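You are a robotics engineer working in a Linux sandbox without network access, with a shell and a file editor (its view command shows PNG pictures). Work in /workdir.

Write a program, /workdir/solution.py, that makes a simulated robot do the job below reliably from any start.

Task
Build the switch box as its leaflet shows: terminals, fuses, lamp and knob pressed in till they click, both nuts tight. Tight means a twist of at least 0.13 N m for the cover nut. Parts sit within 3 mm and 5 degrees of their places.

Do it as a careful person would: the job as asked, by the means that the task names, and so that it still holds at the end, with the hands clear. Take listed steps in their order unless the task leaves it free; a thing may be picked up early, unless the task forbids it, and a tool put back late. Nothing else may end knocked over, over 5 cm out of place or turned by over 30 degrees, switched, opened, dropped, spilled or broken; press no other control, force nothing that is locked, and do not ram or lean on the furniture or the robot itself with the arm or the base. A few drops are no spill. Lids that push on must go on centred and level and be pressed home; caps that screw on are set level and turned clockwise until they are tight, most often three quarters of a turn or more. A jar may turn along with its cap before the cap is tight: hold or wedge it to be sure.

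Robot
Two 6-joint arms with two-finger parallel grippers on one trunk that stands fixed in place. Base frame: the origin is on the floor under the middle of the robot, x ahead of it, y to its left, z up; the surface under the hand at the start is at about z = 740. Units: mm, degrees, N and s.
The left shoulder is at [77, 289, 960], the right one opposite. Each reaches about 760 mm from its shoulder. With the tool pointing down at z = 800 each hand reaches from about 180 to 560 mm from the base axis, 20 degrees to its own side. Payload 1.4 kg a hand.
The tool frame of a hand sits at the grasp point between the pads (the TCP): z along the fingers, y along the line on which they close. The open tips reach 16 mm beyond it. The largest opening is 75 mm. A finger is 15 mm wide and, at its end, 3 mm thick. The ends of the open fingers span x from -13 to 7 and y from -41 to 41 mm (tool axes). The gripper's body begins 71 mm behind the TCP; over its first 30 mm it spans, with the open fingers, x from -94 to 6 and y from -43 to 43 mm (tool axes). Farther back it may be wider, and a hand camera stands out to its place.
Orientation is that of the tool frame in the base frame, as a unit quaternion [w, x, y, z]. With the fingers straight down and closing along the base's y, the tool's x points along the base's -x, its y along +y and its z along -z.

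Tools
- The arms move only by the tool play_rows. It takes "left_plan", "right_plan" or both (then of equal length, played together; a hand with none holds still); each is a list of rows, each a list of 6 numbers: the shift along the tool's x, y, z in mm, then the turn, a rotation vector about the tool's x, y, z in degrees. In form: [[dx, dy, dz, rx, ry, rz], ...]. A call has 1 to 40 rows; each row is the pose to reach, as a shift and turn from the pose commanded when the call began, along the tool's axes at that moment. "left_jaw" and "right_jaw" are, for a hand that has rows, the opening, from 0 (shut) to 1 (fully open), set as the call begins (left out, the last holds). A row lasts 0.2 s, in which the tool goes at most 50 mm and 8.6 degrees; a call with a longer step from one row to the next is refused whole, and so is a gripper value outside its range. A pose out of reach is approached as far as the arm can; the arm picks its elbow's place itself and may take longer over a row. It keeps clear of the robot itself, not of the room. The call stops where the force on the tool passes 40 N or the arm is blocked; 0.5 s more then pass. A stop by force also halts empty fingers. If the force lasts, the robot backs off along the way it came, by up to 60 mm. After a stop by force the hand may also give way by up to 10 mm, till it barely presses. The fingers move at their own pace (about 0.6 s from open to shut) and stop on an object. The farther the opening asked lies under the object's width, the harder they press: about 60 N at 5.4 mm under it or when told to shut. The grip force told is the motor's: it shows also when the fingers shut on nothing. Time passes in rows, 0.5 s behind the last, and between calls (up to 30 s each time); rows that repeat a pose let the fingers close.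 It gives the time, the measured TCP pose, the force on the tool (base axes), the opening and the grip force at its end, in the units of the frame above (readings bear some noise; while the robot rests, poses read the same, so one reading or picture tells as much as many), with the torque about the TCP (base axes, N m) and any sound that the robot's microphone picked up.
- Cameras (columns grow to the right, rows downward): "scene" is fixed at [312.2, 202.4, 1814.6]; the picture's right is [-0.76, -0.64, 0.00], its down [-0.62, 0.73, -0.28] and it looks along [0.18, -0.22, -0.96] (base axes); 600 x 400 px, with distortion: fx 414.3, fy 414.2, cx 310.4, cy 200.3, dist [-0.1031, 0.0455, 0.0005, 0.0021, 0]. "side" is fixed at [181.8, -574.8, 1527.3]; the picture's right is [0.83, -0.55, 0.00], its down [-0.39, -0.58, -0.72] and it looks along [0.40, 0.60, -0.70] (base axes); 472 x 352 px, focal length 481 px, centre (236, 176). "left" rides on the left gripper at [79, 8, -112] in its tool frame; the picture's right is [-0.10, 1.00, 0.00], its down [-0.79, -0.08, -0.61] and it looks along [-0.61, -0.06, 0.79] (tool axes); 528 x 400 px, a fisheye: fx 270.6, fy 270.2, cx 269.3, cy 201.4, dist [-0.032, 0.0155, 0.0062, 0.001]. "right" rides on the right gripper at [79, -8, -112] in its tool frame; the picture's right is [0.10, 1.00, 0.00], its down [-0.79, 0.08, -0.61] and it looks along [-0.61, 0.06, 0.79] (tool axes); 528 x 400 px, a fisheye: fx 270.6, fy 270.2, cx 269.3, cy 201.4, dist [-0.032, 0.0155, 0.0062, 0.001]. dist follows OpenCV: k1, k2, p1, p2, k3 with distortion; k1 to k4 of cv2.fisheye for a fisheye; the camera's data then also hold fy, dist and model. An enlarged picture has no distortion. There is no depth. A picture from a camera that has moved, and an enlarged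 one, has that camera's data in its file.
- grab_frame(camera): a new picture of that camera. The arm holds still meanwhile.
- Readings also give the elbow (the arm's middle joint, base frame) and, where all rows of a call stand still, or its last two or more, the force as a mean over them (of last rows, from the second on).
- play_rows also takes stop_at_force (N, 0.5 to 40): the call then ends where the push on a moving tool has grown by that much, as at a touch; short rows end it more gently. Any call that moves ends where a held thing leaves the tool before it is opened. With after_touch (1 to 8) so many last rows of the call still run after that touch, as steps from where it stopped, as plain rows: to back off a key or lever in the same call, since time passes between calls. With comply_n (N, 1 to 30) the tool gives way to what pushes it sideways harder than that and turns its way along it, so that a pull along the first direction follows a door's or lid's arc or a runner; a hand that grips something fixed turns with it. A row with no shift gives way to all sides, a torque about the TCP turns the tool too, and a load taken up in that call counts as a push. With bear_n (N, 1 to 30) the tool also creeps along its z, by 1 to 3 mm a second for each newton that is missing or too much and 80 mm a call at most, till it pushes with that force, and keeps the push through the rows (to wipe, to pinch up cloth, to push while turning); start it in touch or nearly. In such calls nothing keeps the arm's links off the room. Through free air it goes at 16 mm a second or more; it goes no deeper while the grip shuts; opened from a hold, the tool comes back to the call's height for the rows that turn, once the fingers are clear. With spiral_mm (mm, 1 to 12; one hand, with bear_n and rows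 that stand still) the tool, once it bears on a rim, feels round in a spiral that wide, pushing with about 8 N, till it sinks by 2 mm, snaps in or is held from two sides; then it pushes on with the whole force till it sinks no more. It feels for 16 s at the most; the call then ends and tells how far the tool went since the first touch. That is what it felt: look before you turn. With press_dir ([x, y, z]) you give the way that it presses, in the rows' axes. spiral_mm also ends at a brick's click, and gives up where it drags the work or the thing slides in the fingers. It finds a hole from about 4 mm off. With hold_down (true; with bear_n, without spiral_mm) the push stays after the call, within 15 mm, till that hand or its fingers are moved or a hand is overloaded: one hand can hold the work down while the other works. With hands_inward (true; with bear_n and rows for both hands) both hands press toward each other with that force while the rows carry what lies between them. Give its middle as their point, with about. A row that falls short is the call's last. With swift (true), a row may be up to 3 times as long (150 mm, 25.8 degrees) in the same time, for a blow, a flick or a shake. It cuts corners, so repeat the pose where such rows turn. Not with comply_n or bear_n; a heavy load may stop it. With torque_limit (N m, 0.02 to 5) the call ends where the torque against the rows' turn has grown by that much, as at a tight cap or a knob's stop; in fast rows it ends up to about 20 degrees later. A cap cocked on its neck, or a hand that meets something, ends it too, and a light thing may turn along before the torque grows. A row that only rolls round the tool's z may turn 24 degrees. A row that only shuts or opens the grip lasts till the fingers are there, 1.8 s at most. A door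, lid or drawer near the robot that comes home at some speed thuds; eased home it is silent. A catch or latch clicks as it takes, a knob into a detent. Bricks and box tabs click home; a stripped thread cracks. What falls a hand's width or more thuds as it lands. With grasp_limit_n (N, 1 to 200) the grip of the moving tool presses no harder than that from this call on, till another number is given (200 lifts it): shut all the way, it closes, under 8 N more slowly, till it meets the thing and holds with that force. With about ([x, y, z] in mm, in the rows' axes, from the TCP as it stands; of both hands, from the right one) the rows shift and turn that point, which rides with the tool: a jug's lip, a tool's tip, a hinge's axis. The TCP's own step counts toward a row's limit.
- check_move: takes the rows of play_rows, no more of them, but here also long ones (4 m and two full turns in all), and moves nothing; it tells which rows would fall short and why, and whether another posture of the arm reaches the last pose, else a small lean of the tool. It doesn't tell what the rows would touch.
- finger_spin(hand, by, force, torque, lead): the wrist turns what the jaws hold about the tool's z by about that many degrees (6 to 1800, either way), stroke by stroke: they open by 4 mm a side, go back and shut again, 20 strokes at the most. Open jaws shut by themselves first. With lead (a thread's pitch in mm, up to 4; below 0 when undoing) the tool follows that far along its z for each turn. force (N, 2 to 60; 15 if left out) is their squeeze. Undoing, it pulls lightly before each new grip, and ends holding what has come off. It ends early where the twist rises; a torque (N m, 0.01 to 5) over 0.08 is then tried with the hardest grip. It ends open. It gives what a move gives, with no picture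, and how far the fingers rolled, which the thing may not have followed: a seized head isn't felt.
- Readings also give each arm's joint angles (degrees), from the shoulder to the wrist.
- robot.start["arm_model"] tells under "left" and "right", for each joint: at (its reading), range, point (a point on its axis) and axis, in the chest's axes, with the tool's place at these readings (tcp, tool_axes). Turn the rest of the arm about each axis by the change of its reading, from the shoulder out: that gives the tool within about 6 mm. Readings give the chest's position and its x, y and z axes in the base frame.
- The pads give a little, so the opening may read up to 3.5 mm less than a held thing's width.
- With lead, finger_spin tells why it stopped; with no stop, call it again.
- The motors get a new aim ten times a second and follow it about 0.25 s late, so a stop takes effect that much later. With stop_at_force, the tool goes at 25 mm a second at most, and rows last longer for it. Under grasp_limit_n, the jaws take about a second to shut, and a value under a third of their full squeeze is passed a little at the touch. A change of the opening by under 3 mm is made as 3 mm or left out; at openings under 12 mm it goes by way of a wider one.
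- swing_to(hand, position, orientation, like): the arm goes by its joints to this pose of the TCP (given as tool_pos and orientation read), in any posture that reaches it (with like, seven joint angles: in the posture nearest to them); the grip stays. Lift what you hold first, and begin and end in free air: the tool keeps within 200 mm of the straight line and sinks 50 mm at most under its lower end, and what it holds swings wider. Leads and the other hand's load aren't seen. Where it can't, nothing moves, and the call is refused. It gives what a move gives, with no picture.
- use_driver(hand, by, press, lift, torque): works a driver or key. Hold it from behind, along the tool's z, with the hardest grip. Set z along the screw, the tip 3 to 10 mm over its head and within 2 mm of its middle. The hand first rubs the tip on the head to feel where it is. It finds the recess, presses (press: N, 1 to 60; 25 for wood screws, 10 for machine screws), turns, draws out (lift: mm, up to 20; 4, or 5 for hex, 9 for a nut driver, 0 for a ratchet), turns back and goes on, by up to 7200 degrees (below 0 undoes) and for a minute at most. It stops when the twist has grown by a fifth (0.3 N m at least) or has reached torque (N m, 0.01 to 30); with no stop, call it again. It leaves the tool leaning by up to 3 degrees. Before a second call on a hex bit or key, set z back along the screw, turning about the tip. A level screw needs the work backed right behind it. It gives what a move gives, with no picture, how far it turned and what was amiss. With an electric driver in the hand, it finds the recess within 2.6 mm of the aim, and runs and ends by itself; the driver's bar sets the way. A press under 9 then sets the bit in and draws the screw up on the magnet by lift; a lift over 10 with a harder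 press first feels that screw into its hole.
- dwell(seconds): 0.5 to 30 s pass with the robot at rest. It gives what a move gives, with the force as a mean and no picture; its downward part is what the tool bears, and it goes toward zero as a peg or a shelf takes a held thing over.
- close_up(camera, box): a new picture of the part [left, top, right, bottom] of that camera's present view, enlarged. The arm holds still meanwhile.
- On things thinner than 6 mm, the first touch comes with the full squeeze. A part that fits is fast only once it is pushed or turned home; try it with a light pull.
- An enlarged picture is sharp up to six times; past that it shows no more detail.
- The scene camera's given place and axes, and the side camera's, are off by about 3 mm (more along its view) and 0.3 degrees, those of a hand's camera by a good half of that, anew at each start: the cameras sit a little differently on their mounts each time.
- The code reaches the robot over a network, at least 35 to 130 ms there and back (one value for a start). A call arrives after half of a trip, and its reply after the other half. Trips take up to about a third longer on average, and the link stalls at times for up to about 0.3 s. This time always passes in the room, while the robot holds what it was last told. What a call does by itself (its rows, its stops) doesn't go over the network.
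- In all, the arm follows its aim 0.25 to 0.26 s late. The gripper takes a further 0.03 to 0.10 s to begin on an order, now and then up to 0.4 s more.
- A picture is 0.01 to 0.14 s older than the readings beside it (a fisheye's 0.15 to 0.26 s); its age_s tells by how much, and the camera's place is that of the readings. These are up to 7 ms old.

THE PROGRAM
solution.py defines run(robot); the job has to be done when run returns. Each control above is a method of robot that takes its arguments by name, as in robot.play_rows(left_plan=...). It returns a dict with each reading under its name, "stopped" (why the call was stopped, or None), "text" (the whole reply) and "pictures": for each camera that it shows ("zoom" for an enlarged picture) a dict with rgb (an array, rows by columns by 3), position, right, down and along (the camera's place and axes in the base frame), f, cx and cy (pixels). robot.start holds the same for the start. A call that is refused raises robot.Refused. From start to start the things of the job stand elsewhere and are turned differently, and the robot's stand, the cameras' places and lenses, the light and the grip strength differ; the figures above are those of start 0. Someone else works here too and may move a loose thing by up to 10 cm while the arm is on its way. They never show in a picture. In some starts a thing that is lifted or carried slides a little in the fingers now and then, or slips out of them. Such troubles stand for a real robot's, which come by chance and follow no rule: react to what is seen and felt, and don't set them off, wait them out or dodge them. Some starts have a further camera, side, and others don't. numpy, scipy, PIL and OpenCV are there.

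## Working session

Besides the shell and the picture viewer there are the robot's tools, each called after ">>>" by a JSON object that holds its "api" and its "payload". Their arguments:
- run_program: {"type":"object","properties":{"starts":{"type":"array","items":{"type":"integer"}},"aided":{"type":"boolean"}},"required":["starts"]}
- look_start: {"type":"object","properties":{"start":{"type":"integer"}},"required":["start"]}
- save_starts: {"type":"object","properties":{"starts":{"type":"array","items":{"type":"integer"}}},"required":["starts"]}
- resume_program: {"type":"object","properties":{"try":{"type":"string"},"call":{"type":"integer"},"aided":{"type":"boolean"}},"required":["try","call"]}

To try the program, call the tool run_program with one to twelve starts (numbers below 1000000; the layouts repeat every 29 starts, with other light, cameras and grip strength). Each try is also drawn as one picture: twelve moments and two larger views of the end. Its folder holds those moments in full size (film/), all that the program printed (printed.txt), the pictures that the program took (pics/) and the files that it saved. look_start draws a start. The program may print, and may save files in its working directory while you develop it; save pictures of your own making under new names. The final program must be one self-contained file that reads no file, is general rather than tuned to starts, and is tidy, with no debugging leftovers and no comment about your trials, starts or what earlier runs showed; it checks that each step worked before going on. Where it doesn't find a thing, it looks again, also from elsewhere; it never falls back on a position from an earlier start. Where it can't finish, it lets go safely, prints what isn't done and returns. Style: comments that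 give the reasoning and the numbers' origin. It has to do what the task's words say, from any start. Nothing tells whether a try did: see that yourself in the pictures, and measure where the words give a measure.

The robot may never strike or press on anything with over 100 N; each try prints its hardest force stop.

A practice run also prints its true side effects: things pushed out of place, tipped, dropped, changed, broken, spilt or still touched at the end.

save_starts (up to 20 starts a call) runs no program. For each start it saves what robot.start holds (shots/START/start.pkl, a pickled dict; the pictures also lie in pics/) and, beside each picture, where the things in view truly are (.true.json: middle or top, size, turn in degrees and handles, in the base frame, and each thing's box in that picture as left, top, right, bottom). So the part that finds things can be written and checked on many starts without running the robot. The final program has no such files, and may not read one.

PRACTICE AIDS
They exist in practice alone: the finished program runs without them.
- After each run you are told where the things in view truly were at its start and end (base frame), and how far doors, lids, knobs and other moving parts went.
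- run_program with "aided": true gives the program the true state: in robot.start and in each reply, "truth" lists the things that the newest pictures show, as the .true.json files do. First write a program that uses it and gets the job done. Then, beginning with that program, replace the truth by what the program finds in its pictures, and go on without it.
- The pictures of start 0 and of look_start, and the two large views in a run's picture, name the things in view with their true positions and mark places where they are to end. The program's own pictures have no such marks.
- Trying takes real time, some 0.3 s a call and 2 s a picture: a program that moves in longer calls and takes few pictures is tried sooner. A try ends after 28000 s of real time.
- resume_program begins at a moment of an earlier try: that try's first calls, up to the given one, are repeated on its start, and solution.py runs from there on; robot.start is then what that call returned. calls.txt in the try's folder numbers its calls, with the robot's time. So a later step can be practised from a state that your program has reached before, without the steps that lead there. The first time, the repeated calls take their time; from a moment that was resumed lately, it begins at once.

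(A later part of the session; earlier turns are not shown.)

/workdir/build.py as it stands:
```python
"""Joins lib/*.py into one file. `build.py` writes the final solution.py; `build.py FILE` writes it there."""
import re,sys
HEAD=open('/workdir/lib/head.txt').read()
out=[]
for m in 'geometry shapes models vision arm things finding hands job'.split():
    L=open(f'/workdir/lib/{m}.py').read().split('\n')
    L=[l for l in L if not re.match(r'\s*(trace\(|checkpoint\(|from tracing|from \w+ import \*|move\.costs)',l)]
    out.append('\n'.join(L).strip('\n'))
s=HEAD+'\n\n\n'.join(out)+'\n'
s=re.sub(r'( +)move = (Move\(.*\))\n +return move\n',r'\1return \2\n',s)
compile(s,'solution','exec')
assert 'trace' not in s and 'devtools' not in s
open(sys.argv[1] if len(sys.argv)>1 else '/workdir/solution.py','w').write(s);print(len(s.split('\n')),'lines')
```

```bash
cd /workdir && ls && cmp solution.py good/v2.py && echo same && python3 build.py tmp/v3_candidate.py && diff good/v2.py tmp/v3_candidate.py
```

```text
build.py
exp
good
lib
lib_ctx10
lib_ctx11
lib_ctx12
lib_ctx13
lib_ctx14
lib_ctx15
lib_ctx16_rummage
lib_ctx4
lib_ctx5
lib_ctx7
lib_ctx9
pics
runs
shots
snap
solution.py
src
start0
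tmp
trace.txt
same
2424 lines
1297c1297
<         yaws = [turn(Z * a) for a in range(0, 360, 30)]
---
>         kind, yaws = self.kind, [turn(Z * a) for a in range(0, 360, 30)]
1299c1299,1302
<         for spot, rest in itertools.product(self.bench.free_spots(self.part), self.kind.rests):
---
>         # A part that has fallen awkwardly may have to be turned on the level before a hand can tip it over.
>         now = max(kind.lies, key=lambda lie: ((self.part.T @ kind.twins)[:, 2, :3] @ lie[2, :3]).max())
>         rests = kind.rests + [now] * (kind is not COVER and not any(np.allclose(now, rest) for rest in kind.rests))
>         for spot, rest in itertools.product(self.bench.free_spots(self.part), rests):
1302c1305
<                       for yaw in (yaws if not level else yaws[:1] if self.kind.round else yaws[:6])]
---
>                       for yaw in (yaws if not level else yaws[:1] if kind.round else yaws[:6])]
1311a1315,1316
>         if seat.tight is not None:      # a picture errs most along the line of sight, so that should run across the tight way
>             place.costs += 5 * shortfall(90 - np.abs(90 - angle(eyes - apply(seat.T, Z * seat.entry), seat.tight)), 22, 0)
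1576,1578c1581,1585
<         local = apply(inv(board), spot)
<         leans = [np.eye(4)] + [turn(np.cross(Z, board[:3, k]) * np.sign(local[k]) * degrees)
<                                for k in (0, 1) for degrees in (17, 33) if abs(abs(local[k]) - BOARD_HALF[k] - 5) < 22]
---
>         local, in_box = apply(inv(board), spot), (np.abs(apply(inv(self.bench.box), spot)[:2]) < BOX.high[:2]).all()
>         # A part may lean on the board's edge, or any way on the fittings in the box.
>         slopes = [(k, np.sign(local[k]) * degrees) for k in (0, 1) for degrees in (17, 33) if abs(abs(local[k]) - BOARD_HALF[k] - 5) < 22]
>         slopes += [(k, degrees) for k in (0, 1) for degrees in (-25, 25) if in_box]
>         leans = [np.eye(4)] + [turn(np.cross(Z, board[:3, k]) * degrees) for k, degrees in slopes]
```

```bash
cd /workdir; cat tmp/sm.sh; ls -d runs/* 2>/dev/null | tail -5; ls
```

```text
for r in /workdir/runs/$1*; do echo "== $r"; grep -e PLAN -e TROUBLE -e INSPECT -e tighten -e landed -e "SURVEY missing \['" $r/trace.txt | sed 's/stopped in row \([0-9]*\).*measured one/row \1/; s/  */ /g; s/\[ /[/g; s/\(landed [^]]*\] [^]]*\]\).*/\1/; s/^\[\([0-9]*\) [0-9]*s\]/\1/' | cut -c1-${2:-170}; done
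runs/050_start227
runs/050_start228
runs/050_start229
runs/051_start214
runs/051_start219
build.py
exp
good
lib
lib_ctx10
lib_ctx11
lib_ctx12
lib_ctx13
lib_ctx14
lib_ctx15
lib_ctx16_rummage
lib_ctx4
lib_ctx5
lib_ctx7
lib_ctx9
pics
runs
shots
snap
solution.py
src
start0
tmp
trace.txt
```

```bash
cd /workdir && ls runs | tail -8; ls runs/051_start214; cat runs/051_start214/printed.txt | tail -20; ls -la runs/051_start214 runs/051_start219 | head -40
```

```text
050_start224
050_start225
050_start226
050_start227
050_start228
050_start229
051_start214
051_start219
calls.txt
ckpt
dbg
film
film.png
pics
printed.txt
solution.py
trace.txt
The switch box is built.
runs/051_start214:
total 1544
drwxr-xr-x   6 agent agent    4096 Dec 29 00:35 .
drwxr-xr-x 144 agent agent    4096 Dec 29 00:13 ..
-rw-r--r--   1 agent agent   11075 Jan  1  1970 calls.txt
drwxr-xr-x   2 agent agent    4096 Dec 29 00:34 ckpt
drwxr-xr-x   2 agent agent    4096 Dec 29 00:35 dbg
drwxr-xr-x   2 agent agent    4096 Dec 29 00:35 film
-rw-r--r--   1 agent agent 1386513 Jan  1  1970 film.png
drwxr-xr-x   2 agent agent   12288 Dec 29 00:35 pics
-rw-r--r--   1 agent agent      25 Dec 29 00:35 printed.txt
-rw-r--r--   1 agent agent    2841 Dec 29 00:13 solution.py
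-rw-r--r--   1 agent agent  132352 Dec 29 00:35 trace.txt

runs/051_start219:
total 1588
drwxr-xr-x   6 agent agent    4096 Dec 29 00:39 .
drwxr-xr-x 144 agent agent    4096 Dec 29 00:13 ..
-rw-r--r--   1 agent agent   11580 Jan  1  1970 calls.txt
drwxr-xr-x   2 agent agent    4096 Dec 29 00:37 ckpt
drwxr-xr-x   2 agent agent    4096 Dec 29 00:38 dbg
drwxr-xr-x   2 agent agent    4096 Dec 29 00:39 film
-rw-r--r--   1 agent agent 1397457 Jan  1  1970 film.png
drwxr-xr-x   2 agent agent   16384 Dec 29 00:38 pics
-rw-r--r--   1 agent agent     142 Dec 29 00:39 printed.txt
-rw-r--r--   1 agent agent    2841 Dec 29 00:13 solution.py
-rw-r--r--   1 agent agent  160068 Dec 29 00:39 trace.txt
```

```bash
cd /workdir && cat runs/051_start219/printed.txt; cat runs/051_start214/solution.py; bash tmp/sm.sh 051 | cut -c1-200; diff -r snap lib | head -50
```

```text
blue terminal: the blue terminal is not where it was
grey terminal: the grey terminal had to be shoved into the open
The switch box is built.
import sys;sys.path.insert(0,'/workdir/snap')
import job,hands,tracing,numpy as np
from tracing import *
RESUME=None      # (run folder, call)
NUTS=False
HIDE=False
NOCLICK=False
DROP=0
def truth(name):
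    t=S['robot'].truth
    if not t: return ''
    t=t if isinstance(t,list) else t['things']
    return [(x['centre'],x['foot_top_z'],x['yaw'],x['tilt']) for x in t if x['name'] in (name,'switch box') and x['centre'][2]>768 and abs(x['centre'][0]-520)<70]
insp=hands.Hand.inspect
def inspect(self,part,seat,move,r=0):
    h=insp(self,part,seat,move,r);trace('   truth',truth(part.name));return h
hands.Hand.inspect=inspect
if not NUTS:
    fin=job.Job.finish
    def finish(self,seat,move):
        if seat.fastening!='thread': return fin(self,seat,move)
        self.use(move.arm).inspect(move.part,seat,move);move.part.done=True;return True
    job.Job.finish=finish
if NOCLICK:
    ph=hands.Hand.press_home
    def press_home(self,seat,home,point):
        if self.part and seat.fastening=='click': self.press(home,point,3)
        else: ph(self,seat,home,point)
    hands.Hand.press_home=press_home
if HIDE:
    seek=job.Job.seek
    def hidden(self):
        job.Job.seek=seek;old=[p.T for p in self.bench.parts]
        for p in self.bench.parts:
            if p is not self.bench.cover: p.T=None
        seek(self)
        for p,T in zip(self.bench.parts,old): trace('HAND-FOUND',p.name,None if p.T is None else p.T[:3,3],T[:3,3]);p.T=T
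    job.Job.seek=hidden
if DROP:
    import arm as A
    play0=A.Arm.play;H=[];D=dict(n=0,rng=None)
    init0=hands.Hand.__init__
    def init(self,a,b): init0(self,a,b);H.append(self)
    hands.Hand.__init__=init
    def play(self,aims,opening=None,**o):
        h=[h for h in H if h.arm is self][0]
        if D['rng'] is None: D['rng']=np.random.default_rng(int(abs(self.robot.start['left_tool_pos'][0])*1000))
        if h.part and not h.part.seated and opening is None and self.opening>5 and h.part.kind is not hands.COVER and D['n']<6 and D['rng'].random()<DROP:
            k=D['rng'].integers(len(aims))+1;D['n']+=1
            play0(self,aims[:k]);play0(self,[self.aim],h.width+8);play0(self,[self.aim]*2,0)
            trace('DROPPED',h.part.name,(hands.inv(h.bench.box)@self.tool()@h.grip)[:3,3])
            raise A.Blocked('the held thing left the tool')
        play0(self,aims,opening,**o)
    A.Arm.play=play
def run(robot):
    if not RESUME: return job.run(Counting(robot))
    j=restore(robot,*RESUME);j.troubles=job.Mishap,job.Blocked,robot.Refused
    n=sum(p.done for p in j.bench.parts);j.steps=j.steps[len(j.steps)-12+n:];j.prepare=lambda:None
    job.Job,J=(lambda robot:j),job.Job
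    tracing.checkpoint0=tracing.checkpoint
    def ck(o,tag):
        job.Job=J;p=o.__dict__.pop('prepare',None);tracing.checkpoint(o,tag)
    job.checkpoint=ck
    job.run(S['robot'])
== /workdir/runs/051_start214
42 PLAN green terminal 2.46 ['r w40 d1.5 CD45>BD45 (0.2,0.0)@-130,-110,14', 'l w40 d10.0 CD0>CD0 (0.0,0.0)'] 
77 landed [0. 0. 0.] [0.82 -0.6 -4. 0.12 0.09 -0.17]
88 INSPECT green terminal [0.43 -0.06 -0.35 0.17 -0.1 0. ] 0.84 
88 PLAN blue terminal 1.34 ['l w40 d1.5 CD40>CD40 (0.0,0.1)'] 
104 landed [0. 0. 0.] [0.62 -0.66 -3.53 -0.4 -0.31 -0.55]
114 INSPECT blue terminal [-0.07 -0.13 0.44 -0.02 -0.19 0.49] 0.87 
114 PLAN grey terminal 3.84 ['r w40 d4.0 BD0>CD0 (0.0,0.0)@-50,-249,7', 'r w40 d1.5 BD35>CD55 (0.0,0.0)@-130,-109,14', 'l w40 d4.0 CD20>CD20 (0.0,0.2)'] 
169 landed [0. 0. 0.] [-3.48 1.83 -13.54 0.46 0.13 0.26]
179 landed [0. 0.5 0. ] [0.98 -0.62 -3.73 0.01 -0.85 0.27]
188 INSPECT grey terminal [0. -0.14 0.45 0.25 -0.06 -0.36] 0.82 
188 PLAN fuse carrier 4.45 ['r w42 d1.5 CD40>CD40 (0.3,0.1)@-50,-249,9', 'r w42 d1.5 BD35>CD55 (0.0,1.5)'] 
223 landed [0. 0. 0.] [-0.58 0.41 -8.75 -0.61 -0.22 -0.14]
233 INSPECT fuse carrier [0.3 -0.2 -0.07 0.48 -0.61 -0.43] 0.87 
233 PLAN fuse carrier 3.10 ['r w42 d4.0 BD35>CD55 (0.0,0.2)@34,-175,16', 'l w18 d1.5 CD45>CD45 (0.1,0.3)'] 
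268 landed [0. 0. 0.] [0.19 -0.2 -7.72 0.03 0.02 -0.03]
278 INSPECT fuse carrier [0.14 -0.16 -0.77 -0.81 0.02 -0.08] 0.71 
278 PLAN cable grommet 1.07 ['l w13 d7.0 CD15>CD15 (0.0,0.0)'] 
292 landed [0. 0. 0.] [0.39 -0.34 -15.76 0.02 -0.25 0.12]
299 INSPECT cable grommet [-0.12 0.47 -0.19 -0.21 0.12 -0.18] 0.78 
299 PLAN cable grommet 1.62 ['r w13 d7.0 CD50>CD50 (0.1,0.5)'] 
319 landed [0. 0. 0.] [0.02 -0.3 -21.48 0.45 0.13 -0.36]
327 landed [0.5 0. 0. ] [-0.47 -0.06 -21.42 0.58 0.41 -0.03]
334 landed [-0.5 -0. -0. ] [0.35 0.12 -21.62 -1.17 -0.13 0.95]
344 landed [0. 0. 0.] [-0.11 0.61 -21.01 -0.3 0.35 0.9 ]
353 landed [1. 0. 0.] [-0.68 0.42 -20.86 0.16 0.48 0.47]
361 landed [-1. -0. -0.] [0.36 0.37 -21.25 0.28 -0.22 0.37]
371 landed [1.5 0. 0. ] [-1.7 0.52 -21.05 -0.14 0.68 0.82]
379 landed [-1.5 -0. -0. ] [1.73 0.86 -17.2 0.04 -0.81 0.62]
386 INSPECT cable grommet [-0.06 -0.39 -0.79 0.23 0.02 1.1 ] 0.86 
386 PLAN cover panel 1.07 ['l w60 d10.0 CD25>CD25 (0.0,0.1)'] 
406 landed [0. 0. 0.] [1.29 -0.92 -9.35 -0.33 -0.86 0.07]
413 INSPECT cover panel [-0.42 0.52 -0.56 0.21 0.25 0.22] 0.96 
413 PLAN cover nut 1.09 ['l w21 d4.0 CD10>CD10 (0.0,0.0)'] 
429 landed [0. 0. 0.] [0.7 -0.24 -9.75 -0.08 0.26 -1.26]
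434 PLAN turning l w21 d4.0 CD10>CD10 (0.0,0.0) 
437 INSPECT cover nut [-0.09 -0.22 6.79 0.14 0.01 0. ] 0.65 
437 PLAN cover nut 1.37 ['l w21 d4.0 CD20>CD20 (0.0,0.3)'] 
454 landed [0. 0. 0.] [1.21 -0.42 -6.19 0.16 -1. -0.64]
458 PLAN turning l w21 d1.5 CD30>CD30 (0.0,0.2) 
461 INSPECT cover nut [0.02 0.06 6.62 -0.07 0.27 0. ] 0.60 
461 PLAN fluted knob 1.09 ['l w27 d4.0 BD5>BD5 (0.0,0.0)'] 
477 landed [0. 0. 0.] [1.17 -0.14 -3.34 -0.17 -0.48 -0.06]
489 INSPECT fluted knob [0. 0.34 0.21 0. -0.01 -0. ] 0.74 
489 PLAN pilot lamp 1.27 ['r w18 d1.5 CD30>CD30 (0.0,0.1)'] 
508 landed [0. 0. 0.] [0.08 -0.67 -11.85 -0.13 0.04 -0.85]
517 INSPECT pilot lamp [0.16 0.05 -1.98 0.17 0.18 0. ] 0.69 
== /workdir/runs/051_start219
51 PLAN green terminal 2.34 ['l w40 d1.5 BD35>CD55 (0.0,0.0)@-30,290,14', 'l w40 d10.0 CD0>BD0 (0.0,0.0)'] 
87 landed [0. 0. 0.] [0.98 -0.53 -4.42 0.06 -0.3 -0.41]
98 INSPECT green terminal [-0. -0.08 0.31 0.2 -0.23 0.31] 0.84 
98 PLAN blue terminal 3.84 ['r w40 d4.0 CD18>BD0 (0.1,0.0)@-130,-210,7', 'r w40 d1.5 BD35>CD55 (0.0,0.0)@-130,-130,14', 'l w40 d4.0 CD0>BD0 (0.0,0.2)'] 
103 TROUBLE blue terminal the blue terminal is not where it was 
124 PLAN blue terminal 3.76 ['r w40 d4.0 CD0>CD0 (0.0,0.0)@-130,-210,7', 'r w40 d1.5 BD35>CD55 (0.0,0.0)@-130,-130,14', 'l w40 d4.0 CD0>BD0 (0.0,0.2)'] 
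175 landed [0. 0. 0.] [1.56 0.17 -1.66 0.39 -0.78 0.31]
184 INSPECT blue terminal [0.02 -0.01 0.28 0.08 -0.17 -0.1 ] 0.96 
184 PLAN grey terminal 35.27 ['r w40 d1.5 CD42>CD25 (31.3,0.0)@-130,-130,7', 'l w40 d1.5 BD35>CD55 (0.0,0.0)@-130,-210,14', 'l w40 d4.0 CD20>CD20 (0.0,0.3)'] 
184 PLAN shove grey terminal right [679.56 -223.51 766.02] [611.56 -223.51 766.02] [0.7 0.09 -0.71] [-0.13 0.99 0. ] 
191 TROUBLE grey terminal the grey terminal had to be shoved into the open 
212 PLAN grey terminal 4.23 ['r w22 d1.5 CD16>CD30 (0.3,0.0)@-130,-50,7', 'l w40 d1.5 BD35>CD55 (0.0,0.0)@-130,-210,14', 'l w40 d4.0 CD20>CD20 (0.0,0.2)'] 
262 landed [0. 0. 0.] [0.78 -0.94 -3.78 0.32 -0.44 -0.39]
272 INSPECT grey terminal [-0.08 -0.13 0.32 0.29 -0.07 -0.11] 0.85 
272 PLAN fuse carrier 8.34 ['r w42 d1.5 CD40>CD40 (4.4,0.0)@-130,-210,9', 'r w42 d1.5 BD35>CD55 (0.0,1.4)'] 
309 landed [0. 0. 0.] [-0.05 -0.31 -7.81 -0.13 -0.02 0.23]
318 INSPECT fuse carrier [0.44 -0.21 -0.4 -0.26 0.11 -0.27] 0.94 
318 PLAN fuse carrier 1.85 ['r w18 d1.5 CD40>CD40 (0.3,0.4)'] 
334 landed [0. 0. 0.] [0.48 0.07 -7.88 -0.27 -0.45 0.45]
344 INSPECT fuse carrier [0.11 -0.02 -0.69 0.28 -0.23 -0.02] 0.81 
344 PLAN cable grommet 1.03 ['l w13 d10.0 CD15>CD15 (0.0,0.0)'] 
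363 landed [0. 0. 0.] [0.69 -0.41 -17.87 0.14 -0.23 -1.19]
370 INSPECT cable grommet [-0.08 -0.22 -0.53 -0.35 0.13 -0.04] 0.85 
370 PLAN cable grommet 2.13 ['l w13 d10.0 CD7>BD15 (0.0,0.0)@-129,-50,13', 'l w13 d10.0 CD15>CD15 (0.0,0.0)'] 
403 landed [0. 0. 0.] [0.53 -0.42 -19.14 0.57 -0.37 -2.04]
410 INSPECT cable grommet [-0.09 0.47 -0.41 -0.23 0.07 -0.16] 0.80 
410 PLAN cover panel 1.07 ['l w60 d10.0 CD25>CD25 (0.0,0.1)'] 
427 landed [0. 0. 0.] [1.66 -0.48 -10.36 -0.63 -0.12 -0.04]
434 INSPECT cover panel [-0.84 -0.2 -0.94 -0.01 0.16 -0.11] 0.96 
434 PLAN cover nut 1.09 ['l w21 d4.0 CD10>CD10 (0.0,0.0)'] 
450 landed [0. 0. 0.] [1.01 -0.21 -6.78 -0.4 -0.09 0.88]
454 PLAN turning l w21 d4.0 CD10>CD10 (0.0,0.0) 
457 INSPECT cover nut [0.07 -0.93 7.19 0.27 -0.13 0. ] 0.65 
457 PLAN cover nut 1.41 ['l w21 d1.5 CD35>CD35 (0.0,0.2)'] 
476 landed [0. 0. 0.] [0.19 -0.31 -9.9 -0.11 -0.47 1.02]
481 PLAN turning l w21 d1.5 CD30>CD30 (0.0,0.2) 
484 INSPECT cover nut [0.3 -0.24 5.99 -0.09 0.28 -0. ] 0.56 
484 PLAN fluted knob 1.22 ['l w27 d1.5 CD20>CD20 (0.0,0.0)'] 
499 landed [0. 0. 0.] [1.15 0.05 -5.12 0.1 -0.27 0.09]
510 INSPECT fluted knob [-0.01 0.16 0.18 0.01 -0.15 -0. ] 0.74 
510 PLAN pilot lamp 1.27 ['r w18 d1.5 CD30>CD30 (0.0,0.1)'] 
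528 landed [0. 0. 0.] [0.67 0.01 -14.35 0.06 -0.11 -0.3 ]
540 INSPECT pilot lamp [0.64 0.1 -0.45 0.07 0.35 0. ] 0.70 
Binary files snap/__pycache__/arm.cpython-313.pyc and lib/__pycache__/arm.cpython-313.pyc differ
Binary files snap/__pycache__/devtools.cpython-313.pyc and lib/__pycache__/devtools.cpython-313.pyc differ
Binary files snap/__pycache__/finding.cpython-313.pyc and lib/__pycache__/finding.cpython-313.pyc differ
Binary files snap/__pycache__/geometry.cpython-313.pyc and lib/__pycache__/geometry.cpython-313.pyc differ
Binary files snap/__pycache__/hands.cpython-313.pyc and lib/__pycache__/hands.cpython-313.pyc differ
Binary files snap/__pycache__/job.cpython-313.pyc and lib/__pycache__/job.cpython-313.pyc differ
Binary files snap/__pycache__/models.cpython-313.pyc and lib/__pycache__/models.cpython-313.pyc differ
Binary files snap/__pycache__/shapes.cpython-313.pyc and lib/__pycache__/shapes.cpython-313.pyc differ
Binary files snap/__pycache__/things.cpython-313.pyc and lib/__pycache__/things.cpython-313.pyc differ
Binary files snap/__pycache__/tracing.cpython-313.pyc and lib/__pycache__/tracing.cpython-313.pyc differ
Binary files snap/__pycache__/vision.cpython-313.pyc and lib/__pycache__/vision.cpython-313.pyc differ
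diff -r snap/finding.py lib/finding.py
139,141c139,143
<         local = apply(inv(board), spot)
<         leans = [np.eye(4)] + [turn(np.cross(Z, board[:3, k]) * np.sign(local[k]) * degrees)
<                                for k in (0, 1) for degrees in (17, 33) if abs(abs(local[k]) - BOARD_HALF[k] - 5) < 22]
---
>         local, in_box = apply(inv(board), spot), (np.abs(apply(inv(self.bench.box), spot)[:2]) < BOX.high[:2]).all()
>         # A part may lean on the board's edge, or any way on the fittings in the box.
>         slopes = [(k, np.sign(local[k]) * degrees) for k in (0, 1) for degrees in (17, 33) if abs(abs(local[k]) - BOARD_HALF[k] - 5) < 22]
>         slopes += [(k, degrees) for k in (0, 1) for degrees in (-25, 25) if in_box]
>         leans = [np.eye(4)] + [turn(np.cross(Z, board[:3, k]) * degrees) for k, degrees in slopes]
diff -r snap/things.py lib/things.py
266c266
<         yaws = [turn(Z * a) for a in range(0, 360, 30)]
---
>         kind, yaws = self.kind, [turn(Z * a) for a in range(0, 360, 30)]
268c268,271
<         for spot, rest in itertools.product(self.bench.free_spots(self.part), self.kind.rests):
---
>         # A part that has fallen awkwardly may have to be turned on the level before a hand can tip it over.
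>         now = max(kind.lies, key=lambda lie: ((self.part.T @ kind.twins)[:, 2, :3] @ lie[2, :3]).max())
>         rests = kind.rests + [now] * (kind is not COVER and not any(np.allclose(now, rest) for rest in kind.rests))
>         for spot, rest in itertools.product(self.bench.free_spots(self.part), rests):
271c274
<                       for yaw in (yaws if not level else yaws[:1] if self.kind.round else yaws[:6])]
---
>                       for yaw in (yaws if not level else yaws[:1] if kind.round else yaws[:6])]
280a284,285
>         if seat.tight is not None:      # a picture errs most along the line of sight, so that should run across the tight way
>             place.costs += 5 * shortfall(90 - np.abs(90 - angle(eyes - apply(seat.T, Z * seat.entry), seat.tight)), 22, 0)
```

```bash
cd /workdir && python3 build.py && cp solution.py good/v3.py && python3 -c "import ast;ast.parse(open('solution.py').read())"; grep -n -i -E "trace|checkpoint|open\(|pickle|truth" solution.py | head
```

```text
2424 lines
```

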